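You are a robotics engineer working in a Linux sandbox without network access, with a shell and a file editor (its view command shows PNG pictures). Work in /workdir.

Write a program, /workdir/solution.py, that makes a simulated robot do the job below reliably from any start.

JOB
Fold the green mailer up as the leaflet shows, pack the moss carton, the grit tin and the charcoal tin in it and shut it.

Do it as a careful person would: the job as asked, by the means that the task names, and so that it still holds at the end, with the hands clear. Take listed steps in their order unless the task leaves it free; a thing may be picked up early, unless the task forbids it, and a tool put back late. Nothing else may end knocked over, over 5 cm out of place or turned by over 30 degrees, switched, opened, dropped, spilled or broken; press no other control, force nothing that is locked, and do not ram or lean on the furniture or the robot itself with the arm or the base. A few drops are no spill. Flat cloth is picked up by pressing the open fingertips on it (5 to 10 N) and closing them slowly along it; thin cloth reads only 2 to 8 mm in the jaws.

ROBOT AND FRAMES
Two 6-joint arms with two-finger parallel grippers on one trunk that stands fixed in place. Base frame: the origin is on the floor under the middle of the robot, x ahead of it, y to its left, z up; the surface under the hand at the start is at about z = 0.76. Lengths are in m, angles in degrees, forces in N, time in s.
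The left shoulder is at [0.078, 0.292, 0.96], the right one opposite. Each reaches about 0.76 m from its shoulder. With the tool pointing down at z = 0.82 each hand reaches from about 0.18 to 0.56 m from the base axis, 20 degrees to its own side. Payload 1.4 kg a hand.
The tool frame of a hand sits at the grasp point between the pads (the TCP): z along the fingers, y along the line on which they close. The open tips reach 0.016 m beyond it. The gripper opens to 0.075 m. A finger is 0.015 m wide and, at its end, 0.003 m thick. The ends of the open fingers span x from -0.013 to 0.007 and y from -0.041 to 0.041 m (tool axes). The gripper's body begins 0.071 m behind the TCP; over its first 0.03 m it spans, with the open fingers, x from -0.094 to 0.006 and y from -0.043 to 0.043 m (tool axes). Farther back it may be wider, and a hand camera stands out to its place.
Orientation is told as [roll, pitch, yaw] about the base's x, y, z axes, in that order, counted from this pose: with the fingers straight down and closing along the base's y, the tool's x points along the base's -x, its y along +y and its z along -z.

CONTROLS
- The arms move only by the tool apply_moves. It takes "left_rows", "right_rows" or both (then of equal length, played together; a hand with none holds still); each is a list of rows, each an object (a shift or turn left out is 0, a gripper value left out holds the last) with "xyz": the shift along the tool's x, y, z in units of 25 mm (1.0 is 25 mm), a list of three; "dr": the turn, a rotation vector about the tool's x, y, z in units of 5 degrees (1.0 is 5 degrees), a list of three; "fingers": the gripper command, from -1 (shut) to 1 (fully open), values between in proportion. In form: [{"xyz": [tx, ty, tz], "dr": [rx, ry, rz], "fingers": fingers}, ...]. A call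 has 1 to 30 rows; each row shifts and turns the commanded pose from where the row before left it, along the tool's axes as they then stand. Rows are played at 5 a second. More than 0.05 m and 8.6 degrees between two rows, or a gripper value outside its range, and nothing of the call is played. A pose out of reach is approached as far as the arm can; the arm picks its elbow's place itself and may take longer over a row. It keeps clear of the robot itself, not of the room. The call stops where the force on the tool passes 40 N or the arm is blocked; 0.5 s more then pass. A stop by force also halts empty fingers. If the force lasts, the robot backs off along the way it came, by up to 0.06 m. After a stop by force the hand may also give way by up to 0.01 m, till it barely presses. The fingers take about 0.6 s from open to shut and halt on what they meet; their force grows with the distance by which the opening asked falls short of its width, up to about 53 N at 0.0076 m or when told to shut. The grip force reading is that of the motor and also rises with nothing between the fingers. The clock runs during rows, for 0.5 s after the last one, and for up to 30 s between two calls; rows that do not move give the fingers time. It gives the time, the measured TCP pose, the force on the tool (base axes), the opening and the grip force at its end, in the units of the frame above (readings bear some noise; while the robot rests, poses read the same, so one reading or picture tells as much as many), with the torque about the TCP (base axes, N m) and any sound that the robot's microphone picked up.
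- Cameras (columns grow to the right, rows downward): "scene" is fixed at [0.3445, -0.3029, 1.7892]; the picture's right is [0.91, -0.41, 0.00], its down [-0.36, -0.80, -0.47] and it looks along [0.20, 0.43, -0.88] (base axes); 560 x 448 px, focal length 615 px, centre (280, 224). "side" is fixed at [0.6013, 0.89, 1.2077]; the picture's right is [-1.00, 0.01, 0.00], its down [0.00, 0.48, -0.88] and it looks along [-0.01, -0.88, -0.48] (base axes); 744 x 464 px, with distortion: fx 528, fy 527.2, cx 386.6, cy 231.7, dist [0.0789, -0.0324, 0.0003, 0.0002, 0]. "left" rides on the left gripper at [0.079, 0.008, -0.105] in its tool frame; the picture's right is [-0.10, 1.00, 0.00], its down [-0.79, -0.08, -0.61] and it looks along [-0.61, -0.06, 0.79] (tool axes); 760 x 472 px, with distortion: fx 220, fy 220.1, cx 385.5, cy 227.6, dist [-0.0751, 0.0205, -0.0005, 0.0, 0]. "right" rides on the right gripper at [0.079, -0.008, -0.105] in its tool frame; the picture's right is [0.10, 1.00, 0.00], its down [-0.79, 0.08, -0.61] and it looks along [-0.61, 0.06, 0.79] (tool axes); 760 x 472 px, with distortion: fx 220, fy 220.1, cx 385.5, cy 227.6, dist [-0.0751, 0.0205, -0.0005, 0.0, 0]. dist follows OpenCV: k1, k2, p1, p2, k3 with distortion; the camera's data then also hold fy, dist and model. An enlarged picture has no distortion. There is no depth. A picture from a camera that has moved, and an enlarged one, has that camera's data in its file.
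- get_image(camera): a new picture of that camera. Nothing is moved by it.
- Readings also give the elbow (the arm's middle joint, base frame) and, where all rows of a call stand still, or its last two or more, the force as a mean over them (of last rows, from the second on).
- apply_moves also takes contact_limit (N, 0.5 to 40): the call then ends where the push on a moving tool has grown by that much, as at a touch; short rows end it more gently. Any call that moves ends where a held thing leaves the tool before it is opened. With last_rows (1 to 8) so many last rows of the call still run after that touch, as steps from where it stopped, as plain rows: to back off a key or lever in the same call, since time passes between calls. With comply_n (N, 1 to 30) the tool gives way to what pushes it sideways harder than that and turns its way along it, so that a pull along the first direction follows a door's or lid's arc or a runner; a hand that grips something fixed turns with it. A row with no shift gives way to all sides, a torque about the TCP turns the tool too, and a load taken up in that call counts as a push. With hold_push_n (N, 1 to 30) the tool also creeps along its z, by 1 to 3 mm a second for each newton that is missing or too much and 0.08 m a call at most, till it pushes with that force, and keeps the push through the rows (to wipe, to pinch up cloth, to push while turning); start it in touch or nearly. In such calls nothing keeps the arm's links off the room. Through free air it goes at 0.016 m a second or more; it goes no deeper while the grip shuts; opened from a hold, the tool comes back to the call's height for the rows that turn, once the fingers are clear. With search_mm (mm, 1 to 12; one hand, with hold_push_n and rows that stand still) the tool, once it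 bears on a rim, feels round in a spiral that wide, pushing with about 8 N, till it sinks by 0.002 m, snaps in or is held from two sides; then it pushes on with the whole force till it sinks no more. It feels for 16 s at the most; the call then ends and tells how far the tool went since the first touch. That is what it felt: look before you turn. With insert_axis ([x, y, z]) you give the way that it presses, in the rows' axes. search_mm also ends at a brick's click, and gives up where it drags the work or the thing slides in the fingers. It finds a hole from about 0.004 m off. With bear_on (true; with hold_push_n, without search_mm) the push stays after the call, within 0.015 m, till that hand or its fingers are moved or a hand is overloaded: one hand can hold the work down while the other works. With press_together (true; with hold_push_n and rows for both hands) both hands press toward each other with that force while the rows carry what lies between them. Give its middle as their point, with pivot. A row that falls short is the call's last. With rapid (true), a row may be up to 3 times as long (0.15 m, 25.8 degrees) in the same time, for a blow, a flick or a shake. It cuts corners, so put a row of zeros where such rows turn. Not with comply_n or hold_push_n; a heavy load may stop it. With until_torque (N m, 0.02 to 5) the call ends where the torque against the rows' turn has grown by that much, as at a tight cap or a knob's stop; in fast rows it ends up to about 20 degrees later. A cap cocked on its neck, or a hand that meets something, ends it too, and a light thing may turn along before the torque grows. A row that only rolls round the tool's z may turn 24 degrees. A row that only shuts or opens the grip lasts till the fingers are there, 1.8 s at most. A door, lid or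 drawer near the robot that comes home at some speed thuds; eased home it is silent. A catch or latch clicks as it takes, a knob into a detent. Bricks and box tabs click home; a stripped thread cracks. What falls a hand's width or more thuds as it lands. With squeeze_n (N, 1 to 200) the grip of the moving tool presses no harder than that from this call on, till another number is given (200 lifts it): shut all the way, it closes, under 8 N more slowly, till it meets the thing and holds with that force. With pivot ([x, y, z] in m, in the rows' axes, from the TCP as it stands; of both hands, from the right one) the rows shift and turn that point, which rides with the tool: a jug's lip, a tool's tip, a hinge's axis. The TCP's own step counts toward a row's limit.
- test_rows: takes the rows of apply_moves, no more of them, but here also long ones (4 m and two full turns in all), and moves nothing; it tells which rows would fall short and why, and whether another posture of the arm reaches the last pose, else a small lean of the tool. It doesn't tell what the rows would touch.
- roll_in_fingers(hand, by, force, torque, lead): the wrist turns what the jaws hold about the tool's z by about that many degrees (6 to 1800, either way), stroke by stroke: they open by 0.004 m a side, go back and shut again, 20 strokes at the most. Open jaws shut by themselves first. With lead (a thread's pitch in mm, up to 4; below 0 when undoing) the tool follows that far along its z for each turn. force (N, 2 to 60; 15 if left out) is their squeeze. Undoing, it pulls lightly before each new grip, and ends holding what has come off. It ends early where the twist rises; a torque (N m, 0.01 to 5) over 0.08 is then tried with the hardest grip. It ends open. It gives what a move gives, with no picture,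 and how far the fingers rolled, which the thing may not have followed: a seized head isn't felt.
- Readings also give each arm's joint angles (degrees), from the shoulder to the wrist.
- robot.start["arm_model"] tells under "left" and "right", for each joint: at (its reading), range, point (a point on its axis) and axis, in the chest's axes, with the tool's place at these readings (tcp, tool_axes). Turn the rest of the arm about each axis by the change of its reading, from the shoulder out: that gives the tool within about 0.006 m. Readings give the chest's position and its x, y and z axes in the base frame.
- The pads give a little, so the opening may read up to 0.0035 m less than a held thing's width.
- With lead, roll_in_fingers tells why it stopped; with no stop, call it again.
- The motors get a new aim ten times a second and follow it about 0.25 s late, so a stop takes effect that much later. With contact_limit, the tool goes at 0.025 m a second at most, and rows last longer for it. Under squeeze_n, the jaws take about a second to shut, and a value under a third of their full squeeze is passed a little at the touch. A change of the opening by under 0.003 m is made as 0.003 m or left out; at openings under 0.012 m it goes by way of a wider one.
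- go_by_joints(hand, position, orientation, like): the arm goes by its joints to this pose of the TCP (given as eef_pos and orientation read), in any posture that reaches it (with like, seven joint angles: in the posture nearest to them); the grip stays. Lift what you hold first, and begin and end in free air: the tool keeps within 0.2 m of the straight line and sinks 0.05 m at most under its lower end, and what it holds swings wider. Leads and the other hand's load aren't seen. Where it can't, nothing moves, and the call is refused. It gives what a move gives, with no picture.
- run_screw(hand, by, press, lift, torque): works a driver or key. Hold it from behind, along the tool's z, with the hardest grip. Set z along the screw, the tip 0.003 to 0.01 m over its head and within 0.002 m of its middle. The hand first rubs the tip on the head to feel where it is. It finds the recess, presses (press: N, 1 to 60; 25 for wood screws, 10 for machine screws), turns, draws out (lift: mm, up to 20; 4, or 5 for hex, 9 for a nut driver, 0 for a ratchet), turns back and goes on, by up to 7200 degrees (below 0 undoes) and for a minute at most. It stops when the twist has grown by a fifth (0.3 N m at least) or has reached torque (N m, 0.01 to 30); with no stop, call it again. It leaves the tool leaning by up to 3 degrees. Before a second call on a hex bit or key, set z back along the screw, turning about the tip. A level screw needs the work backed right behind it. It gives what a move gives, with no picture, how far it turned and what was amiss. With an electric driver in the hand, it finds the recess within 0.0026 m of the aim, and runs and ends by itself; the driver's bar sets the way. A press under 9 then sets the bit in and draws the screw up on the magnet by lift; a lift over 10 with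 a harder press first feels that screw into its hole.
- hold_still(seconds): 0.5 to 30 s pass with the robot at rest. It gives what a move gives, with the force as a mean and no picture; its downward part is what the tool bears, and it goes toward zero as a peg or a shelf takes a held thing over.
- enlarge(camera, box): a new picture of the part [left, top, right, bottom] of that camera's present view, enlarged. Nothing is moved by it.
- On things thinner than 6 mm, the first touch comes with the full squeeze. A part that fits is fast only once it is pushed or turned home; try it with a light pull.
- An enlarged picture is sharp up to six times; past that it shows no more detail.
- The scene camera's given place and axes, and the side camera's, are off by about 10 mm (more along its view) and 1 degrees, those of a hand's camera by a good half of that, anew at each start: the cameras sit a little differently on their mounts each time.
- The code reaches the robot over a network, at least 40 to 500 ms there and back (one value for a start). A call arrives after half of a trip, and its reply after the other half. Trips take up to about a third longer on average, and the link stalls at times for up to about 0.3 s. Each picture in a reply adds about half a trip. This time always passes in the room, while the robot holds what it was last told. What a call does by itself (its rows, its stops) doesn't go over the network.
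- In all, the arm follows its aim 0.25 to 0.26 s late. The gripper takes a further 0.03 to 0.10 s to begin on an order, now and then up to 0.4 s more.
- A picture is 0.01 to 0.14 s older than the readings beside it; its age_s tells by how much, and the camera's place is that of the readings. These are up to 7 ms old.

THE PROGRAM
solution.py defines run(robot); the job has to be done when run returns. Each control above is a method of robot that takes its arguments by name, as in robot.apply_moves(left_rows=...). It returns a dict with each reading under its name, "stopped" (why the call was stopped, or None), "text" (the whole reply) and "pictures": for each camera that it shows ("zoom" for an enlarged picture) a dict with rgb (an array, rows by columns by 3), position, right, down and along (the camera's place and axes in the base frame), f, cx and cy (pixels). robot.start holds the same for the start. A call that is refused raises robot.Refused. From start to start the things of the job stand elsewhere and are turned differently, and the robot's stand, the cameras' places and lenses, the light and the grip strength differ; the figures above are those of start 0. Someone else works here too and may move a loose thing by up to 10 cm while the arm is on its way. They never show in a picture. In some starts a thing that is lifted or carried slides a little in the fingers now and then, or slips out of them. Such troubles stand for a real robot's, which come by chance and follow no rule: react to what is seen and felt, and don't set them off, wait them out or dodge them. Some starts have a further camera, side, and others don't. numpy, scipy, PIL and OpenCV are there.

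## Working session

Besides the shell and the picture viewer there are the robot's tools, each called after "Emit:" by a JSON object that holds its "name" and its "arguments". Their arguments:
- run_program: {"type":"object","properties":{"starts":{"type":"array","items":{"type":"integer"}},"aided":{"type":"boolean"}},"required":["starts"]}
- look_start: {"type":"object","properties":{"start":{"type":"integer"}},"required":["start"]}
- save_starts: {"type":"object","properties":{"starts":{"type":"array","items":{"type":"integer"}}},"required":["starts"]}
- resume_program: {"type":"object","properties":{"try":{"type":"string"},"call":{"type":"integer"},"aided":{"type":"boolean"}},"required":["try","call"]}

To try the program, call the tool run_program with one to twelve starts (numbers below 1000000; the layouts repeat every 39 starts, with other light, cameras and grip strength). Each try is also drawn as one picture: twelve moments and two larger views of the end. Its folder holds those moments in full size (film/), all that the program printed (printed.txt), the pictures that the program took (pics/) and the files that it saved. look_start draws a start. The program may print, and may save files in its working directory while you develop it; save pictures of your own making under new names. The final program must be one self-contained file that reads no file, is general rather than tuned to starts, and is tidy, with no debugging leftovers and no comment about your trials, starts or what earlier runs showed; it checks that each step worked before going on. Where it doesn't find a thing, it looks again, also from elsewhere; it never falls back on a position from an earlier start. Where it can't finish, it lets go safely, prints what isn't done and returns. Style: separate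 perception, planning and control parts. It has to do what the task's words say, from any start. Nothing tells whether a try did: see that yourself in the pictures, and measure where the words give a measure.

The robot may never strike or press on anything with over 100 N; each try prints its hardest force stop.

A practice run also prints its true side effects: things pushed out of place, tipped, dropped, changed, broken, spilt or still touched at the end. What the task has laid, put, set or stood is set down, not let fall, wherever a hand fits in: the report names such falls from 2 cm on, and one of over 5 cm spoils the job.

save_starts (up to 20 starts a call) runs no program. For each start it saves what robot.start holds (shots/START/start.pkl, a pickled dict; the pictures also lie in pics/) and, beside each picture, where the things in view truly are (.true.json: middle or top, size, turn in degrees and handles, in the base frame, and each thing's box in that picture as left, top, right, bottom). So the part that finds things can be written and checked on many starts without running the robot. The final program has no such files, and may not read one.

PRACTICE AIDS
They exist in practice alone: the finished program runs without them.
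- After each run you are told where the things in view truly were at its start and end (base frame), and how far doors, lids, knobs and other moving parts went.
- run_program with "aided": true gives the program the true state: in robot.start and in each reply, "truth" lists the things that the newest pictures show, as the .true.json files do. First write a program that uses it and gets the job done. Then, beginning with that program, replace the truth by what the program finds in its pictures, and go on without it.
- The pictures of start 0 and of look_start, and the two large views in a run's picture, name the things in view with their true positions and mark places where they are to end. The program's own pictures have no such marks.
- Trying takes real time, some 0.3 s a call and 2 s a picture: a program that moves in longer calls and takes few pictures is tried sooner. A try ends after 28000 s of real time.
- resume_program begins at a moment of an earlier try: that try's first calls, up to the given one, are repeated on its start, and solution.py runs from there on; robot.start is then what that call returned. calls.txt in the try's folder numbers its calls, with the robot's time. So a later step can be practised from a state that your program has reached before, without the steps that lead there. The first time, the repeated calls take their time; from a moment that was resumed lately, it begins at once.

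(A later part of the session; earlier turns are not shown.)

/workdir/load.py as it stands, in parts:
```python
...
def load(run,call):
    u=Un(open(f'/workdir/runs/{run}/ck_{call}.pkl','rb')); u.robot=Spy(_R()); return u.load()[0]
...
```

```bash
cd /workdir && wc -l src/*.py && cat src/c_plan.py
```

```text
   360 src/a_geo.py
   321 src/b_per.py
   198 src/b_per2.py
   125 src/b_per3.py
   782 src/c_plan.py
   204 src/d_ctl.py
   288 src/d_work.py
   537 src/e_job.py
  2815 total


# ======================================================================================
# Planning
# ======================================================================================

class Block:
    """A box that the arms keep a distance from."""

    def __init__(self, low, high, distance, pose=np.eye(4)):
        self.low, self.high, self.distance, self.pose = np.array(low), np.array(high), distance, pose

    def gaps(self, points):
        local = (points - self.pose[:3, 3]) @ self.pose[:3, :3]
        beyond = np.maximum(self.low - local, local - self.high)
        return norm(np.maximum(beyond, 0)) + np.minimum(beyond.max(-1), 0) - self.distance


BEAM = Block([-0.2, -0.43, 0.83], [0.185, 0.43, 0.893], 0.008)
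WORK_PLACES = [(0, 0, 0), (-12, 0, 0), (12, 0.02, 0), (0, 0, 0.05), (0, -0.03, 0)]  # turn and shift


class Room:
    """The table's edges, the tray and the goods, and the blocks that stand for what is around them."""

    def __init__(self, front, left):
        self.front, self.left, self.tray = front, left, None
        self.goods, self.contents = {}, {}  # poses outside the mailer, and poses in its frame
        self.table = Block([front - 0.02, -2, 0], [2, 2, TABLE], 0)
        self.around = [BEAM, Block([-1, left + 0.01, 0], [2, 2, 0.93], 0.008),
                       Block([-1, -2, 0], [2, left - TABLE_WIDTH - 0.02, 0.9], 0.008),
                       Block([0, -2, -1], [2, 2, 0.32], 0, frame(turn(Y, 28), [front + 0.505, 0, TABLE]))]

    @property
    def on_tray(self):
        return [] if self.tray is None else [Block([*-TRAY, 0], [*TRAY, 0.01], 0.001, self.tray)]

    def note(self, name, pose, mailer):
        """Keep a good's pose; None if it is in a hand."""
        self.goods.pop(name, None)
        self.contents.pop(name, None)
        if pose is not None and PANELS['floor'].outside(carry(inverse(mailer.pose), pose[:3, 3])) < -0.012:
            self.contents[name] = inverse(mailer.pose) @ pose
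        elif pose is not None:
            self.goods[name] = pose

    def poses(self, mailer):
        return self.goods | {name: mailer.pose @ pose for name, pose in self.contents.items()}

    def blocks(self, poses):
        """The blocks that stand for goods, by name."""
        return {name: Block(np.multiply(GOODS[name], [-0.5, -0.5, 0]), np.multiply(GOODS[name], [0.5, 0.5, 1]),
                            0.002, pose) for name, pose in poses.items()}

    def grid(self, cell, margin=0.005):
        """Places along x and along y that cover the table up to the leaflet."""
        return (np.arange(self.front + margin, self.front + 0.51 - margin, cell),
                np.arange(self.left - TABLE_WIDTH + margin, self.left - margin, cell))

    def settled(self, pose, mailer):
        """A good's pose at the height of what it stands on: the mailer's floor, the tray or the table."""
        place, height = pose[:3, 3], 0
        if PANELS['floor'].outside(carry(inverse(mailer.pose), place)) < 0:
            height = CARD
        elif self.tray is None or (abs(carry(inverse(self.tray), place)[:2]) < TRAY).all():
            height = TRAY_FLOOR
        return frame(pose[:3, :3], [*place[:2], TABLE + height])

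    def free_spots(self, name, mailer):
        """Poses in which a good can stand on the tray or on the bare table, the nearest first."""
        start = self.poses(mailer)[name]
        others = [block for other, block in self.blocks(self.goods).items() if other != name]
        places = sorted(itertools.product(*self.grid(0.05)), key=lambda place: norm(place - start[:2, 3]))
        for place, yaw in itertools.product([start[:2, 3], *places], (20, -10, 50, -40, 80, -70)):
            pose = self.settled(on_table(*place, yaw), mailer)
            outline = footprint(name, pose)
            rim = np.ones(1) if self.tray is None else (abs(carry(inverse(self.tray), outline)[:, :2]) - TRAY).max(1)
            if ((rim.max() < -0.01 or rim.min() > 0.025) and place[0] > max(self.front + 0.08, 0.33)
                    and place[1] > self.left - TABLE_WIDTH + 0.07
                    and norm(EDGES.placed(mailer, Z)[0] - pose[:3, 3]).min() > 0.1
                    and all(block.gaps(outline).min() > 0.012 for block in others)):
                yield pose

    def clearance(self, mailer):
        """The least room between the mailer and the tray or the goods."""
        outline = EDGES.placed(mailer, Z)[0]
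        blocks = [*self.on_tray, *self.blocks(self.goods).values()]
        return min((block.gaps(outline).min() for block in blocks), default=1)

    def prying_place(self, blank):
        """The least shift after which the blank's front edge is on the table or well over its brink."""
        def flaw(shift):
            moved = blank.moved(frame(place=shift) @ blank.pose)
            near, far = sorted(moved.at(-120.7, v)[0] for v in (-45, 45))
            on_brink = min(self.front + 0.014 - near, max(far + 0.008 - self.front, self.front - 0.045 - near))
            reach = EDGES.placed(moved, Z)[0].max(0)
            spare = min(self.clearance(moved), self.front + 0.525 - reach[0], self.left + 0.01 - reach[1])
            return (norm(shift) + 20 * (max(0.287 - near, on_brink, 0) + max(0.004 - spare, 0))
                    + 4 * max(moved.pose[0, 3] - 0.42, 0) + 2 * max(moved.pose[1, 3] - 0.24, 0))

        return min((mm(x, y, 0) for x in range(-100, 170, 10) for y in range(-60, 100, 15)), key=flaw)

    def work_place(self, mailer, yaw, variant):
        """A pose that suits both hands: close to the tray and well on the table."""
        turned, ahead, aside = WORK_PLACES[variant % len(WORK_PLACES)]
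        ys = np.arange(0.4, min(self.left - 0.485, 0.02), -0.005)
        xs = np.interp(ys, [0.12, 0.2], [0.41, 0.38]) + ahead
        xs = np.clip(xs, self.front + 0.075, self.front + 0.22 + ahead / 2)
        poses = [on_table(x, y + aside, yaw + turned) for x, y in zip(xs, ys)]
        clear = [self.clearance(mailer.moved(frame(place=-aside * Y) @ pose))
                 > np.interp(pose[1, 3], [0.17, 0.25], [0.036, 0.02]) for pose in poses]
        return poses[max(np.argmin(clear + [False]) - 1, 0)]


def lean(pitch, roll, spin):
    """A tool orientation that points forward by pitch and to the left by roll."""
    return turn(Y, -np.asarray(pitch)) @ turn(X, roll) @ turn(Z, spin) @ Arm.DOWN


def around(best, reach, step=10):
    """Values near a preferred one, each with its cost."""
    return [(best + k * step, (k * step / 30) ** 2) for k in range(-(reach // step), reach // step + 1)]


def either(*values):
    """Values that cost the same."""
    return [(value, 0) for value in values]


def postures(pose, pitches, rolls, spins):
    """Tool orientations in a frame and their costs, from choices of pitch, roll and spin."""
    choices = np.array(list(itertools.product(pitches, rolls, spins)))
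    return pose[:3, :3] @ lean(*choices[..., 0].T), choices[..., 1].sum(1)


def any_posture():
    """Tool orientations that lean any way, and their costs."""
    choices = [(tilt, heading, spin) for tilt in (0, 15, 30, 40, 50, 60)
               for heading in range(0, 360, {0: 360, 15: 45}.get(tilt, 20)) for spin in range(-150, 151, 30)]
    tilt, heading, spin = np.array(choices, float).T
    return turn(Z, heading) @ lean(tilt, 0, spin - heading), (tilt / 45) ** 2 + (spin / 150) ** 2


ANY_POSTURE = any_posture()


class Way:
    """A waypoint of the fingers, and the mailer as it stands when they are there.

    push is the force to exert; touch names the panels that the fingers may meet; facing is the
    direction in which the place lies from the shut tips; swing turns the tool with its work;
    point is the part of the tool that is meant; checks is how often its arrival there is measured
    and corrected, ride how far above its aim it may then be found, and dwell how long it stays.
    """

    def __init__(self, place, mailer, opening=0., push=np.zeros(3), touch=(), facing=np.zeros(3),
                 swing=np.eye(3), spin=0., point=TIP, speed=0.08, checks=0, ride=np.inf, dwell=0.):
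        self.place, self.mailer, self.opening, self.push = place, mailer, opening, push
        self.touch, self.facing, self.swing, self.point = touch, facing, swing, point
        self.spin, self.speed, self.checks, self.ride, self.dwell = spin, speed, checks, ride, dwell

    def but(self, **changes):
        return Way(**vars(self) | changes)

    def poses(self, rotations):
        rotations = self.swing @ rotations @ turn(Z, -self.spin)
        bulk = abs(self.facing @ rotations) @ mm(6, 2.5, 0)
        return frame(rotations, self.place - bulk[..., None] * self.facing - rotations @ self.point)


class Stroke:
    """Waypoints of one hand with the tool orientation that was chosen for them."""

    def __init__(self, hand, ways, rotation, margin=0., cost=0.):
        self.hand, self.ways, self.rotation, self.margin, self.cost = hand, ways, rotation, margin, cost
        self.score = min(margin, 0.008) - 0.002 * cost
        self.poses = np.array([way.poses(rotation) for way in ways])

    def part(self, start, end=None):
        return Stroke(self.hand, self.ways[start:end], self.rotation, self.margin, self.cost)

    def but(self, **changes):
        return Stroke(self.hand, [way.but(**changes) for way in self.ways], self.rotation, self.margin, self.cost)

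    def along(self, *ways):
        """Other waypoints for the same hand in the same orientation."""
        return Stroke(self.hand, list(ways), self.rotation)

    def moved(self, move):
        return self.along(*(way.but(place=carry(move, way.place), swing=move[:3, :3] @ way.swing,
                                    mailer=way.mailer.moved(move @ way.mailer.pose)) for way in self.ways))


def ranked(strokes):
    """Strokes with the best one first; there has to be one."""
    if not strokes:
        raise NoWay('no hand gets at the place')
    return sorted(strokes, key=lambda stroke: -stroke.score)


def first_of(plan, *choices):
    """The result of planning for the first combination of choices that allows it."""
    for choice in itertools.product(*choices):
        with contextlib.suppress(NoWay):
            return plan(*choice)
    raise NoWay('no hand gets at the place')


def matching(picks, puts):
    """The best pair of strokes that hold a good in the same way."""
    pairs = [(pick, puts[grasp]) for grasp, pick in picks.items() if grasp in puts]
    if not pairs:
        raise NoWay('no grasp suits both places')
    return max(pairs, key=lambda pair: pair[0].score + pair[1].score)


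def sphere_gaps(centres, radii, others, other_radii):
    """The least gap from each of several sets of spheres to another set."""
    squares = (centres ** 2).sum(-1)[..., None] + (others ** 2).sum(-1) - 2 * centres @ others.T
    return (np.sqrt(np.maximum(squares, 0)) - radii[:, None] - other_radii).min((-1, -2))


class Planner:
    """Chooses orientations and paths that are within reach and clear of everything."""

    APART = 0.028
    LAG = 0.115  # how far the motors' aim may lie from the tool before the arm counts as blocked
    TOLERANCE = np.array([[0.003], [0.009]])

    def __init__(self, arms, room):
        self.arms, self.room = arms, room
        self.random = np.random.default_rng(0)
        depth = TIP[2] - gripper_balls(0)[:, 2]
        self.keep = np.full(len(arms['left'].balls(Arm.DRAWN_AT, 0)[1]), 0.015)
        self.keep[:GRIPPER] = np.minimum(0.08 * depth - 0.001, 0.008)

    def margins(self, hand, joints, opening, mailer, other, touch=(), keep=None):
        """How much more room than needed the arm has at several postures: from the rest, from the card."""
        centres, radii = self.arms[hand].balls(joints, opening)
        needed = radii + (self.keep if keep is None else keep)
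        gaps = np.min([block.gaps(centres) for block in self.room.around], 0)
        near = np.min([block.gaps(centres) for block in [self.room.table] + self.room.on_tray], 0)
        first = FINGERS if 'table' in touch else 0
        gaps[:, first:] = np.minimum(gaps, near)[:, first:]
        for name, block in self.room.blocks(self.room.poses(mailer)).items():
            first = FINGERS if name in touch else 0
            gaps[:, first:] = np.minimum(gaps[:, first:], block.gaps(centres[:, first:]))
        card = np.full(len(joints), np.inf)
        for name, pose in mailer.frames.items():
            part = slice(FINGERS if name in touch else 0, -8)
            local = (centres[:, part] - pose[:3, 3]) @ pose[:3, :3]
            gap = np.hypot(np.maximum(PANELS[name].outside(local), 0), local[..., 2]) - CARD / 2
            card = np.minimum(card, (gap - needed[part]).min(1))
        itself = (norm(centres[:, -12:] - centres[:, GRIPPER - 1, None]) - radii[-12:]).min(1) - 0.04
        least = np.minimum((gaps - needed).min(1), itself)
        if other is not None:
            least = np.minimum(least, sphere_gaps(centres, radii, *other) - self.APART)
        return np.array([least, card])

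    def swept(self, stroke):
        """The spheres that an arm fills in the course of a stroke."""
        arm = self.arms[stroke.hand]
        parts = [arm.balls(arm.joints_at(pose), way.opening) for pose, way in zip(stroke.poses, stroke.ways)]
        return tuple(np.concatenate(part) for part in zip(*parts))

    def strokes(self, hand, ways, choices, other=None):
        """All orientations in which a hand can follow waypoints, the best one first."""
        arm, (rotations, costs) = self.arms[hand], choices
        margins = np.full((2, len(costs)), np.inf)
        for way in ways:
            poses = way.poses(rotations)
            leeway = np.minimum(arm.leeway(arm.motor_aim(poses, way.push, way.point)), arm.leeway(arm.joints_at(poses)))
            spare = self.LAG - arm.lag(poses, way.push, way.point)
            margins[0] = np.min([margins[0], leeway / 1000 - 0.005, spare / 3], 0)
        for way in [ways[-1], *ways[:-1]]:
            alive = (margins > -self.TOLERANCE).all(0)
            if alive.any():
                joints = arm.joints_at(way.poses(rotations[alive]))
                margins[:, alive] = np.minimum(margins[:, alive], self.margins(
                    hand, joints, way.opening, way.mailer, other, way.touch))
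        alive, margins = (margins > -self.TOLERANCE).all(0), margins.min(0)
        best = np.argsort(0.002 * costs - np.minimum(margins, 0.008))
        best = best[alive[best]][:60]
        return [Stroke(hand, ways, rotations[i], margins[i], costs[i]) for i in best]

    def team(self, holds, *tasks):
        """The best stroke to hold with, and for each task the best stroke that is clear of it."""
        def thinned(strokes, count):
            return [(s, self.swept(Stroke(s.hand, s.ways[::-2], s.rotation) if len(s.ways) > 5 else s))
< truncated lines 300-532 >
...aise the front wall from under its edge on the slanted inner face of an open finger."""
    opening, start = 0.055, max(mailer.angles['front'], 0)
    depth = np.clip(64 * sind(start) - 2, 5, 12)

    def way(angle, force=0., back=0., lower=depth, speed=0.05):
        out, up = mailer.along([-cosd(angle), 0, sind(angle)]), mailer.along([sind(angle), 0, cosd(angle)])
        on_edge = 0.0642 * out + mailer.along(mm(0.3 * lower, 0, -lower))
        on_face = 0.053 * out - CARD / 2 * up + mailer.along(mm(0, 0, 1.5))
        place = mailer.at(-56.5, v, 0) + on_edge + np.clip((angle - 50) / 30, 0, 1) * (on_face - on_edge)
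        grip = 2.8 / np.tan(np.radians(min(22 + angle, 90))) * (back == 0)
        return Way(place - mailer.along(mm(back, 0, 0)), mailer.folded({'front': angle}), opening,
                   force * up - grip * out, ['front', 'left front ear', 'right front ear', 'table'],
                   point=TIP + finger * opening / 2 * Y, speed=speed)

    rest = springs_to(goal)
    angles = [start, start + 4, *np.linspace(start + 12, goal, 8)]
    ways = [way(a, resistance('front', 0.055, start, a)).but(checks=int(a > 30)) for a in angles]
    landed, under = (first.but(push=first.push - 2.5 * Z) for first in (way(start, 0, 12, speed=GENTLE), ways[0]))
    return [way(start, 0, 12, depth - 22), landed, under, *ways[1:-1],
            ways[-1].but(checks=4, dwell=1), way((goal + rest) / 2, 0.7), way(rest, 0, 16)]


def heave_ways(mailer, lifted, hand, u):
    """Slip the shut tips under the lifted side of the mailer, and swing its outer wall up on them.

    Where the upper crease has given way already, they push on the outer wall itself.
    """
    side = SIDE[hand]
    touch = side_parts(hand)

    def way(v, z, angle, force):
        state = mailer.folded({touch[0]: angle})
        return Way(mailer.at(u, side * v, z), state, push=force * state.frames[touch[0]][:3, 2], touch=touch)

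    rise = [(186, 18, 30, 1), (168, 34, 40, 1.3), (146, 50, 50, 1.6), (122, 56, 66, 2)]
    if mailer.angles[touch[1]] > 25:
        rise = [(148, 8, 12, 0), (145, 21, 26, 3), (137, 34, 42, 3), (122, 49, 64, 2)]
    return [way(245, 15, 0, 0).but(mailer=lifted), way(200, 9, 0, 0).but(mailer=lifted),
            *(way(*stage) for stage in rise), way(106, 56, 82, 2), way(95, 54, 92, 2),
            way(115, 56, 72, 0.7), way(145, 52, 50, 0), way(175, 55, 48, 0)]


def lid_way(mailer, angle, start=0., out=0, u=240):
    """The open left hand astride the lid's far corner, its lower finger bearing the back wall."""
    opening, force = 0.05, resistance('back', 0.184, start, angle)
    state = mailer.folded({'back': angle, 'lid': max(mailer.angles['lid'], 12 * force)})
    place = state.at(u, 50 + out, -1.5 - 20 * max(cosd(angle), 0), 'tuck')
    place[2] = max(place[2], TABLE + 0.009)
    return Way(place, state, opening, force * state.frames['lid'][:3, 2], ['lid', 'tuck'],
               spin=-min(angle, 95) * 0.9, point=TIP + opening / 2 * Y)


def lift_ways(mailer):
    """Raise the back wall by the lid for the first time, and set it back to where it rests."""
    return [*(lid_way(mailer, angle, 0, -4, 248) for angle in (10, 24, 38, 52, 66, 82)),
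            *(lid_way(mailer, 28, 28, out, 248) for out in (-4, 50))]


def swing_ways(mailer, peak):
    """Take the lid's corner from the side and swing the back wall well past upright."""
    start, rest = mailer.angles['back'], springs_to(peak) - 6
    angles = np.linspace(start, peak, 7)
    return [lid_way(mailer, start, start, 50), *(lid_way(mailer, angle, min(start, 30)) for angle in angles[:-1]),
            lid_way(mailer, peak, 30).but(checks=4, dwell=8), *(lid_way(mailer, angle, rest) for angle in (110, 88)),
            *(lid_way(mailer, rest, rest, out) for out in (0, 50))]


def ear_ways(mailer, name, peak):
    """Turn an ear in; a back ear overhangs the tips at first, and takes its wall along as it goes."""
    hand, end, _ = name.split()
    ways = fold_ways(mailer, name, (80 if end == 'back' else -82, SIDE[hand] * 128), peak, dwell=3)
    if end == 'front':
        return ways
    first = ways[0].but(place=np.maximum(ways[0].place, [-1, -1, TABLE + 0.012]))
    return [first.but(place=first.place + mailer.along(mm(18, SIDE[hand] * 22, 10))),
            *(way.but(touch=[name]) for way in (first, ways[1])),
            *(way.but(mailer=way.mailer.folded({'back': 92}), touch=[name]) for way in ways[2:-3]), *ways[-3:]]


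def side_parts(hand):
    """The panels that make up a side wall."""
    return [f'{hand} {part}' for part in ('outer', 'top', 'inner', 'front ear', 'back ear')]


def roll_over_ways(mailer, hand, u=20):
    """Turn an inner wall over with one finger while the other keeps the outer wall up, then pinch.

    The finger keeps away from the upper crease: bent too far, it sets the tabs on the floor.
    A wall that has been rolled before and has sagged outward is first stood up from behind.
    """
    side, touch = SIDE[hand], side_parts(hand)
    outer, top, inner = walls = touch[:3]
    start, bent = mailer.angles[outer], mailer.angles[top] + mailer.angles[inner]

    def way(place, state, force):
        rim = side * carry(inverse(mailer.pose), state.at(u, side * 158.3, 0, outer))[1]
        opening = np.clip(max(rim, 0.0933) + 0.0057 - side * carry(inverse(mailer.pose), place)[1], 0.026, WIDE)
        return Way(place, state, opening, force * state.frames[inner][:3, 2], touch,
                   swing=turn(mailer.along(X), -side * np.interp(state.angles[inner], [50, 80], [10, 3])),
                   point=TIP - side * opening / 2 * Y, speed=0.05)

    def stand(angle, standoff=0):
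        state = mailer.folded({outer: angle})
        if start + bent > 105:
            return way(state.at(u, side * 197, -1.5 - 1.5 * standoff, inner), state, 0)
        return way(state.at(u, side * 227.6, 0, inner) + mailer.along(mm(0, side * (3 + standoff), -18)), state, 0)

    def scoop(angle, out=0, rise=0):
        state = mailer.folded({outer: angle})
        return Way(state.at(u, side * 138, -2, outer) + mailer.along(mm(0, side * out, rise)), state, 0.07,
                   2 * (out == 0) * state.frames[outer][:3, 2], touch, swing=turn(mailer.along(X), -side * 35),
                   point=TIP + side * 0.035 * Y, speed=0.05)

    def bend(first, second, radius):
        state = mailer.folded({outer: 90, top: first, inner: second} | ({'back': 91} if first > 55 else {}))
        return way(state.at(u, side * (165.2 + radius), -1.5, inner), state, min(first / 20, 1) * 120 / (radius + 6))

    bends = [(4, 4, 30), (20, 15, 30), (38, 28, 31), (52, 42, 32),
             (58, 56, 36), (62, 72, 42), (64, 86, 48), (66, 98, 50)]
    done = sum(first + second < bent - 10 for first, second, _ in bends[:4])
    home = mailer.folded(dict.fromkeys(walls, 90) | {'back': 91})
    standing = [stand(start, 16), *map(stand, np.linspace(start, max(start, 76), 3))]
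    if bent > 80 and start < 78:
        standing = [scoop(start, 18, 40), scoop(start, 18), scoop((start + 90) / 2), scoop(90)]
    *bending, last = (bend(*bends[max(index, done)]) for index in range(len(bends)))
    return [*standing, *bending, last.but(checks=2),
            Way(mailer.at(u, side * 89.9, 16), home, 0, -3 * Z, touch, speed=0.03)]


def palm_ways(low, force):
    """Load the palm on a pinched wall, loosen the fingers under that load, and take it off."""
    pressed = low.but(push=-force * Z, speed=0.08)
    loose = low.but(push=-25 * Z, opening=0.0125, speed=0.08)
    return [low.but(push=-6 * Z, speed=0.04), *[pressed] * 5, pressed.but(opening=loose.opening), *[loose] * 4,
            loose.but(push=0 * Z, speed=0.16)]


GRASP_TILTS = np.array([-30, -20, -10, 0, 10, 20, 25, 30, 35, 40, 45.])
GRASPS = lean(GRASP_TILTS, 0, 0), ((GRASP_TILTS - 30) / 30) ** 2
GRASP_HEIGHT = mm(0, 0, 7)
# For each good, in millimetres: u, v where it is lowered, v where it ends, and the height at which it glides there
BERTHS = {'moss carton': (4, -34, -34, 3), 'grit tin': (4, 27, 2, 3), 'charcoal tin': (10, 55, 46, 13)}


def pick_ways(mailer, name, pose, roll=0):
    """Come down round a good and lift it; the tool's orientation counts from the good's frame."""
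    width = GOODS[name][1]
    down = Way(carry(pose, GRASP_HEIGHT + mm(0, 0, abs(roll) / 4)), mailer, min(width + 0.02, WIDE),
               touch=[name, 'table', 'floor'], swing=pose[:3, :3] @ turn(X, roll), speed=0.04)
    if PANELS['floor'].outside(carry(inverse(mailer.pose), pose[:3, 3])) < 0:
        down = down.but(opening=width + 0.01, touch=[*down.touch, *GOODS])
        return [above(down, 0.07), down, above(down, 0.075, opening=width, speed=0.08)]
    return [above(down, 0.045), down, above(down, 0.05, opening=width, speed=0.08)]


def put_ways(lowered, final, height, glide=0.003):
    """Lower a held good from a height, let it glide to its place, set it down and leave it."""
    loose = final.but(opening=final.opening + 0.005)
    return [above(lowered, height, touch=['lid', 'tuck']), above(lowered, 0.03, speed=0.08), above(lowered, glide),
            above(final, glide), final.but(push=-1.5 * Z, speed=GENTLE), loose,
            above(loose, 0.025), above(loose, height + 0.005, speed=0.1)]


def stow_ways(mailer, name, heading):
    """Put a good in its berth; it comes down a little to the side and pushes the earlier ones along."""
    u, *vs, glide = BERTHS[name]
    touch, swing = ['floor', 'lid', 'tuck', 'table', *GOODS], mailer.pose[:3, :3] @ turn(Z, heading)
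    lowered, final = (Way(mailer.at(u, v, 3) + GRASP_HEIGHT, mailer, GOODS[name][1], touch=touch, swing=swing,
                          speed=speed) for v, speed in zip(vs, (0.05, 0.03)))
    return put_ways(lowered, final, 0.075, glide / 1000)


def set_down_ways(mailer, name, pose):
    """Set a held good down outside the mailer."""
    way = pick_ways(mailer, name, pose)[1].but(opening=GOODS[name][1])
    return put_ways(way, way, 0.05)


def in_berth(name, pose):
    """Whether a good, at a pose in the mailer's frame, leaves room for the others, the wings and the tuck flap."""
    u, v, _ = pose[:3, 3] * 1000
    low, high = {'moss carton': (-64, -20), 'grit tin': (-18, 14), 'charcoal tin': (28, 56)}[name]
    askew = 0 if name in ROUND else abs(wrap(yaw_of(pose), 180))
    return low < v < high and 500 * GOODS[name][0] - 54 < u < 35 and askew < 28


def twist_ways(mailer, v, give, peak):
    """Grip the tuck flap at its edge and turn the hand about its crease, while the lid gives way."""
    start, rest = mailer.angles['tuck'], springs_to(peak)

    def way(angle, opening=0., out=0.):
        share = np.clip((angle - rest) / (peak - rest), 0, 1)
        state = mailer.folded({'tuck': angle, 'lid': mailer.angles['lid'] - give * share})
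        pull = (resistance('tuck', 0.109, start, angle) + give * share / 14) * state.frames['lid'][:3, 2]
        return Way(state.at(264, v, 0, 'tuck'), state, opening, -pull, touch=['tuck'] * (out == 0),
                   swing=state.frames['tuck'][:3, :3] @ upright.T, point=TIP + out * Z)

    upright = mailer.pose[:3, :3] @ turn(Y, -90)
    loose = way(rest).but(push=0 * Z)
    return [way(start, HOLD, 0.05), way(start, HOLD), *map(way, np.linspace(start, peak, 7)),
            way((peak + rest) / 2).but(push=0 * Z), loose, loose.but(opening=0.02),
            loose.but(opening=0.02, point=TIP + 0.05 * Z)]


def curl_ways(mailer, hand, finger, peak):
    """Sweep a wing round with the nearer finger, and pinch it toward the lid that the other finger backs."""
    name, side, u, radius = f'{hand} wing', SIDE[hand], 173, 44
    start, ahead = mailer.angles[name], mailer.frames['lid'][:3, 2]

    def way(angle, standoff=0.):
        give = 7 * max(cosd(angle), 0) * min((angle - start) / 15, 1)
        state = mailer.folded({name: angle, 'lid': mailer.angles['lid'] + give})
        facing = state.frames[name][:3, 2]
        place = state.at(u, side * (83 + radius), -1.5 - standoff, name) - 0.003 * max(cosd(angle), 0) * ahead
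        backed = (place - mailer.at(u, 0, -1.5, 'lid')) @ ahead
        opening = backed + np.interp(angle, [90, 140], [0.008, 0]) if angle > 90 else 0.054
        force = resistance(name, radius / 1000, start, angle) * (facing - min(facing @ ahead, 0) * ahead)
        return Way(place, state, opening, force, [name, 'lid'] * (standoff == 0),
                   point=TIP + finger * opening / 2 * Y, speed=0.06, checks=int(angle > start))

    pinch = way(peak).but(dwell=2)
    loose = Way(pinch.place + (0.066 - pinch.opening) * ahead, mailer.folded({name: 92}), 0.072,
                touch=[name, 'lid'], point=TIP + finger * 0.036 * Y)
    return [way(start, 16), *map(way, np.linspace(start, peak, 9)[:-1]), pinch, loose,
            loose.but(place=loose.place + mailer.along(mm(0, side * 70, 0)), touch=())]


def shut_ways(mailer, finger, v, ride):
    """Take the roof that lid and tuck make between the fingers, lead the tuck in, and press.

    A finger that rides higher than ride on the bent tuck is too near its crease, and would only push the lid over.
    """
    start, rest = mailer.angles['lid'], mailer.angles['tuck']
    touch = ['lid', 'tuck']

    def roof(lid, tuck, pitch, inward=0., onward=0., checks=0):
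        state = mailer.folded({'lid': lid, 'tuck': tuck})
        swing = turn(mailer.along(Y), -pitch)
        near, across = state.at(271.5, v, -1.5, 'tuck'), swing @ mailer.along(X)
        outward, _, normal = state.frames['lid'][:3, :3].T
        opening = (state.at(230.5, v, -1.5, 'lid') - near) @ normal / (across @ normal)
        opening = max(opening + 0.003, 0.046) if lid < 20 else opening
        return Way(near, state, opening, onward * normal - inward * outward, touch,
                   swing=swing, point=TIP + finger * opening / 2 * Y, speed=0.04, checks=checks)

    def press(lid, force, rise=0., checks=0):
        state = mailer.folded({'lid': lid, 'tuck': np.interp(lid, [62, 90], [105, 91])})
        return Way(state.at(190, v, -1.5, 'lid') + rise * Z, state, 0.062, force * state.frames['lid'][:3, 2], touch,
                   swing=turn(mailer.along(Y), np.interp(lid, [62, 90], [-12, 2])),
                   point=TIP - finger * 0.031 * Y, speed=0.03, checks=checks)

    home = [press(90, 5), press(90, 14), press(90, 0), press(90, 0, 0.04)]
    if start > 62:
        return [press(start, 0, 0.03), press(start, 1), *home]
    leading = [(24, 112, -2, 3.5, 1.5, 1), (38, 116, 8, 4, 2.5, 1), (48, 118, 16, 4, 2.5, 1),
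               (57, 118, 21, 4, 2.5, 1), (66, 117, 24, 4, 2.5, 2)]
    pitch = np.interp(start, [15, 62], [-4, 22])
    first = roof(start, rest, pitch)
    return [above(first, 0.03, touch=()), first, roof(start + 6, max(rest, 72), pitch, 1.5),
            roof(start + 10, max(rest, 92), pitch, 2.5, 0, 1), roof(start + 12, 106, pitch, 3, 0, 1).but(ride=ride),
            *(roof(*stage) for stage in leading if stage[0] > start + 14), press(73, 3), press(82, 3), *home]
```

```bash
cd /workdir && cat fake.py && python3 -c "
import pickle
L=pickle.load(open('layouts.pkl','rb'))
print(L.keys())
print(L[0])
print(L[24])
"; cat shots/28/pics/000_scene.true.json | head -80; ls shots; ls *.py
```

```text
# offline kinematic stand-in: python3 fake.py STARTS [-v] [-e] [-mSEED]
import sys,pickle,time,traceback,glob
exec(''.join(open(f).read() for f in sorted(glob.glob('src/*.py'))))
from scipy.spatial.transform import Rotation as Rot
np.set_printoptions(suppress=True,linewidth=200,precision=1)
L=pickle.load(open('layouts.pkl','rb')); V='-v' in sys.argv; SEED=[int(a[2:]) for a in sys.argv if a.startswith('-m')]
def angles_of(R,m):
    R=m.pose[:3,:3].T@R@Arm.DOWN; a=Rot.from_matrix(R).as_euler('YXZ',degrees=True); return np.round([-a[0],a[1],a[2]]).astype(int).tolist()
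class FakeHands(Hands):
    t=0; thing=.0025
    def put(s,h,T,op):
        e=Rot.from_matrix(T[:3,:3]@Arm.DOWN).as_euler('xyz',degrees=True); s.reading=dict(s.reading); s.reading.update({h+'_orientation':e,h+'_eef_pos':T[:3,3],h+'_opening':max(op,s.thing)})
    def view(s,*a): return None
    def anchor(s,*a): pass
    def grip(s,h,o,rest=4,**k):
        t=s.thing; s.thing=.066 if k.get('squeeze_n')==12 else t; Hands.grip(s,h,o,rest,**k); s.thing=t
    def play(s,steps,rest=2,**o):
        s.t+=.2*(max(map(len,steps.values()))+rest)+.8
        for h,a in steps.items():
            for q,op in a:
                T=s.arms[h].forward(q); d=difference(s.aim[h],T); assert norm(d[:3])<.05 and norm(d[3:])<8.6,d
                s.aim[h]=T; s.opening[h]=op
            s.put(h,T,op)
    def follow(s,*st,**k):
        t=s.thing
        if any(x.ways[-1].mailer is not None and x.ways[-1].mailer.angles[x.hand+' inner']==90 and x.hand+' inner' in x.ways[-1].touch for x in st): s.thing=.0087
        Hands.follow(s,*st,**k)
        if any(x.ways[-1].point is PALM for x in st): s.clicks+=2
        for x in st: a=s.arms[x.hand]; q=a.joints_at(x.poses[-1]); s.put(x.hand,a.forward(q-a.SAG*sum(a.torques(q,-x.ways[-1].push))),x.ways[-1].opening)
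        s.thing=t
def locate_good(v,n,p,*a): j.hands.thing=GOODS[n][1]; return p,1
class FakeJob(Job):
    def look(s,*a,**k):
        if not s.hands.laden: s.hands.thing=.0025
    def find_goods(s): pass
    def survey(s):
        for h in SIDE: s.park(h)
        s.mailer=Mailer(s.lay['blank']); s.planner.room=Room(s.lay['front'],s.lay['left']); s.room.tray=s.lay['tray']; s.hands.cameras['scene']=1
        s.room.goods={n:frame(turn(Z,y),[*c[:2],.726]) for n,(c,y) in s.lay['goods'].items()}
        g=np.random.default_rng([*SEED,st])
        while SEED:
            m=s.mailer.moved(frame(place=[*unit(g.normal(0,1,2))*g.uniform(.04,.1),0])@s.mailer.pose@frame(turn(Z,g.normal(0,10)))); o=EDGES.placed(m,Z)[0]
            if s.room.clearance(m)>0 and m.pose[0,3]>s.room.front+.06 and o[:,0].max()<s.room.front+.55 and o[:,1].max()<s.room.left+.02: s.mailer=m; break
    def go(s,hand,pose,*a,**k):
        Job.go(s,hand,pose,*a,**k)
    def approach(s,st):
        if V: print('    ',st.hand[0],np.round(carry(inverse(s.mailer.pose),st.ways[1].place)*1000),angles_of(st.rotation,s.mailer),'m %.1f'%(st.margin*1000))
        s.worst=min(s.worst,st.margin); Job.approach(s,st)
        if '-f' in sys.argv: s.note+=' %s%.0f'%(st.hand[0],max(norm(w.push) for w in st.ways))
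    def pick_up(s,n,st): s.worst=min(s.worst,st.margin); return Job.pick_up(s,n,st)
    def put_down(s,n,st,k): s.worst=min(s.worst,st.margin); s.note+='' if k else '*'; return Job.put_down(s,n,st,k)
    def attempt(s,step):
        if any(a.startswith('-u') and step.goal.startswith(a[2:]) for a in sys.argv): raise Trouble('')
        s.worst=.099; t=time.time(); s.note=''; act=step.action
        def action():
            try: act()
            except Trouble as e:
                s.note+='!'+traceback.extract_tb(sys.exc_info()[2])[-2].name+':'+traceback.extract_tb(sys.exc_info()[2])[-1].name
                if '-e' in sys.argv:
                    for a in CALLS[-2:]: P('  !',step.goal,a[0],explain(s.planner,*a))
                raise
        if V: P(step.goal)
        r=Job.attempt(s,step._replace(action=action)); t=time.time()-t
        if s.note or s.worst<-.003 or t>6: out.append('%s%s%s%s'%(''.join(w[0] for w in step.goal.split() if w!='the')[:4],s.note,'' if s.worst>-.003 else '%.0f'%(s.worst*1000),'/%.0fs'%t if t>6 else ''))
        return r
def explain(p,hand,ways,choices,other=None):
    arm=p.arms[hand]; R=choices[0]; T={}
    for i,w in enumerate(ways):
        P=w.poses(R); q=arm.joints_at(P); T[i,'reach']=np.minimum(arm.leeway(arm.motor_aim(P,w.push,w.point)),arm.leeway(q))/1000-.005
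        q=np.nan_to_num(q); c,r=arm.balls(q,w.opening); need=r+p.keep
        for n,b in zip(['table','beam','bench','rtab','leaf','tray'],[p.room.table]+p.room.around+p.room.on_tray):
            T[i,n]=(b.gaps(c)-need)[:,FINGERS if 'table' in w.touch and n in('table','tray') else 0:].min(1)
        for n,f in w.mailer.frames.items():
            l=(c-f[:3,3])@f[:3,:3]; g=np.hypot(np.maximum(PANELS[n].outside(l),0),l[...,2])-CARD/2-need
            if n not in w.touch: T[i,n+'/f']=g[:,:FINGERS].min(1)
            T[i,n]=g[:,FINGERS:].min(1)
        if other is not None: T[i,'arm']=sphere_gaps(c,r,*other)-p.APART
    K=list(T); M=np.array([T[k] for k in K]); b=M.min(0).argmax()
    return 'best %s: '%angles_of(R[b],ways[0].mailer)+' '.join('%d:%s=%.0f'%(*K[i],M[i,b]*1000) for i in np.argsort(M[:,b])[:5])
_st=Planner.strokes; CALLS=[]
def strokes(p,*a):
    CALLS.append(a); return _st(p,*a)
Planner.strokes=strokes
P=print
if not V: print=lambda *a,**k:None
class R:
    def hold_still(s,seconds): j.hands.t+=seconds; return j.hands.reading
for st in map(int,sys.argv[1].split(',')):
    r=R(); r.start=pickle.load(open(f'shots/{st}/start.pkl','rb')); j=FakeJob(r); j.hands.__class__=FakeHands; j.lay=L[st]; out=[]
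    try: j.work(); j.release()
    except Trouble as e: out.append('FAILED %s'%e)
    P(st,np.round(j.mailer.pose[:2,3]*1000),'%.0fs'%j.hands.t,' '.join(out),flush=True)
dict_keys([0, 1, 2, 3, 4, 5, 6, 7, 8, 9, 10, 11, 12, 13, 14, 15, 16, 17, 18, 19, 20, 21, 22, 23, 24])
{'front': np.float64(0.35600000000000026), 'left': np.float64(0.6580000000000011), 'tray': array([[ 0.996873  ,  0.07902042,  0.        ,  0.596     ],
       [-0.07902042,  0.996873  ,  0.        , -0.0975    ],
       [ 0.        ,  0.        ,  1.        ,  0.72      ],
       [ 0.        ,  0.        ,  0.        ,  1.        ]]), 'blank': array([[1.   , 0.   , 0.   , 0.494],
       [0.   , 1.   , 0.   , 0.217],
       [0.   , 0.   , 1.   , 0.72 ],
       [0.   , 0.   , 0.   , 1.   ]]), 'items': {'grit tin': {'name': 'grit tin', 'centre': [0.514, -0.091, 0.735], 'size': [0.062, 0.042, 0.019], 'yaw': 91.0, 'tilt': 0, 'foot_top_z': [0.726, 0.745], 'box': [262, 231, 295, 248]}, 'moss carton': {'name': 'moss carton', 'centre': [0.596, -0.098, 0.736], 'size': [0.072, 0.046, 0.02], 'yaw': 83.0, 'tilt': 0, 'foot_top_z': [0.726, 0.746], 'box': [270, 254, 295, 272]}, 'charcoal tin': {'name': 'charcoal tin', 'centre': [0.678, -0.104, 0.736], 'size': [0.051, 0.051, 0.021], 'yaw': 90.0, 'tilt': 0, 'foot_top_z': [0.726, 0.747]}}, 'goods': {'moss carton': ([0.596, -0.098, 0.736], 83.0), 'grit tin': ([0.514, -0.091, 0.735], 91.0), 'charcoal tin': ([0.678, -0.104, 0.736], 90.0)}}
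{'front': np.float64(0.2600000000000002), 'left': np.float64(0.5700000000000011), 'tray': array([[-0.3363364 ,  0.94174191,  0.        ,  0.4835    ],
       [-0.94174191, -0.3363364 ,  0.        , -0.191     ],
       [ 0.        ,  0.        ,  1.        ,  0.72      ],
       [ 0.        ,  0.        ,  0.        ,  1.        ]]), 'blank': array([[ 0.98768834,  0.15643447,  0.        ,  0.472     ],
       [-0.15643447,  0.98768834,  0.        ,  0.187     ],
       [ 0.        ,  0.        ,  1.        ,  0.72      ],
       [ 0.        ,  0.        ,  0.        ,  1.        ]]), 'items': {'grit tin': {'name': 'grit tin', 'centre': [0.511, -0.114, 0.735], 'size': [0.062, 0.042, 0.019], 'yaw': -15.0, 'tilt': 0, 'foot_top_z': [0.726, 0.745], 'box': [231, 224, 261, 254]}, 'moss carton': {'name': 'moss carton', 'centre': [0.484, -0.191, 0.736], 'size': [0.072, 0.046, 0.02], 'yaw': -23.0, 'tilt': 0, 'foot_top_z': [0.726, 0.746], 'box': [185, 214, 223, 252]}, 'charcoal tin': {'name': 'charcoal tin', 'centre': [0.456, -0.268, 0.736], 'size': [0.051, 0.051, 0.021], 'yaw': -16.0, 'tilt': 0, 'foot_top_z': [0.726, 0.747], 'box': [142, 213, 180, 240]}}, 'goods': {'moss carton': ([0.484, -0.191, 0.736], -23.0), 'grit tin': ([0.511, -0.114, 0.735], -15.0), 'charcoal tin': ([0.456, -0.268, 0.736], -16.0)}}
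{"time_s": 0.0, "things": [{"name": "green mailer", "centre": [0.33, 0.153, 0.721], "size": [0.186, 0.113, 0.003], "yaw": -114.0, "tilt": 0, "foot_top_z": [0.72, 0.723], "box": [217, 259, 317, 356]}, {"name": "moss carton", "centre": [0.305, -0.243, 0.736], "size": [0.072, 0.046, 0.02], "yaw": 88.0, "tilt": 0, "foot_top_z": [0.726, 0.746], "box": [317, 123, 346, 160]}, {"name": "green mailer inside", "top": [0.334, 0.151, 0.723], "size": [0.142, 0.086], "yaw": -114.0}, {"name": "grit tin", "centre": [0.223, -0.245, 0.735], "size": [0.062, 0.042, 0.019], "yaw": 96.0, "tilt": 0, "foot_top_z": [0.726, 0.745], "box": [355, 136, 377, 166]}, {"name": "charcoal tin", "centre": [0.387, -0.242, 0.736], "size": [0.051, 0.051, 0.021], "yaw": 95.0, "tilt": 0, "foot_top_z": [0.726, 0.747], "box": [286, 120, 309, 144]}, {"name": "green mailer right outer wall", "centre": [0.28, 0.038, 0.721], "moves": "turns", "axis": [-0.92, 0.4, 0.0], "pivot": [0.293, 0.067, 0.721], "now": -0.0, "shut_open": [90.0, 0.0], "box": [282, 243, 320, 288]}, {"name": "green mailer right back ear", "centre": [0.364, 0.012, 0.721], "handles": [[0.353, -0.004, 0.721]], "moves": "turns", "axis": [-0.92, 0.4, 0.0], "pivot": [0.376, 0.035, 0.721], "now": 0.0, "shut_open": [90.0, 0.0]}, {"name": "green mailer right wall top", "centre": [0.265, 0.005, 0.721], "moves": "turns", "axis": [-0.92, 0.4, 0.0], "pivot": [0.267, 0.008, 0.721], "now": 0.0, "shut_open": [90.0, 0.0]}, {"name": "green mailer back wall", "centre": [0.412, 0.117, 0.721], "moves": "turns", "axis": [-0.4, -0.92, 0.0], "pivot": [0.382, 0.13, 0.721], "now": -0.0, "shut_open": [90.0, 0.0], "box": [196, 236, 270, 318]}, {"name": "green mailer right inner wall", "centre": [0.251, -0.028, 0.721], "handles": [[0.241, -0.05, 0.721]], "moves": "turns", "axis":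 [-0.92, 0.4, 0.0], "pivot": [0.264, 0.002, 0.721], "now": 0.0, "shut_open": [90.0, 0.0]}, {"name": "green mailer right front ear", "centre": [0.204, 0.083, 0.721], "handles": [[0.2, 0.063, 0.721]], "moves": "turns", "axis": [-0.92, 0.4, 0.0], "pivot": [0.212, 0.107, 0.721], "now": -0.0, "shut_open": [90.0, 0.0], "box": [317, 286, 329, 301]}, {"name": "goods tray", "centre": [0.305, -0.243, 0.725], "size": [0.115, 0.26, 0.01], "yaw": 91.0, "tilt": 0, "foot_top_z": [0.72, 0.73], "box": [272, 108, 391, 181]}, {"name": "green mailer right lid wing", "centre": [0.449, -0.015, 0.721], "handles": [[0.45, -0.042, 0.721]], "moves": "turns", "axis": [-0.92, 0.4, 0.0], "pivot": [0.457, 0.008, 0.721], "now": 0.0, "shut_open": [90.0, 0.0], "box": [217, 202, 252, 237]}, {"name": "green mailer front wall", "centre": [0.249, 0.189, 0.721], "moves": "turns", "axis": [0.4, 0.92, 0.0], "pivot": [0.278, 0.176, 0.721], "now": 0.0, "shut_open": [90.0, 0.0], "box": [259, 289, 331, 377]}, {"name": "green mailer lid", "centre": [0.492, 0.082, 0.721], "moves": "turns", "axis": [-0.4, -0.92, 0.0], "pivot": [0.441, 0.104, 0.721], "now": -0.0, "shut_open": [90.0, 0.0], "box": [162, 206, 251, 294]}, {"name": "green mailer left back ear", "centre": [0.457, 0.223, 0.721], "handles": [[0.461, 0.242, 0.721]], "moves": "turns", "axis": [0.92, -0.4, 0.0], "pivot": [0.448, 0.199, 0.721], "now": 0.0, "shut_open": [90.0, 0.0], "box": [184, 298, 217, 335]}]}0
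1
10
11
12
13
14
15
16
17
18
19
2
20
21
22
23
24
26
28
29
3
30
33
34
37
38
4
5
6
7
8
9
a_.py
dev.py
e1.py
e18.py
ed.py
fake.py
final_068.py
lk.py
load.py
mont.py
ov.py
pk.py
rt.py
solution.py
t1.py
t2.py
t4.py
t5.py
t6.py
tg.py
vw.py
x1.py
x2.py
```

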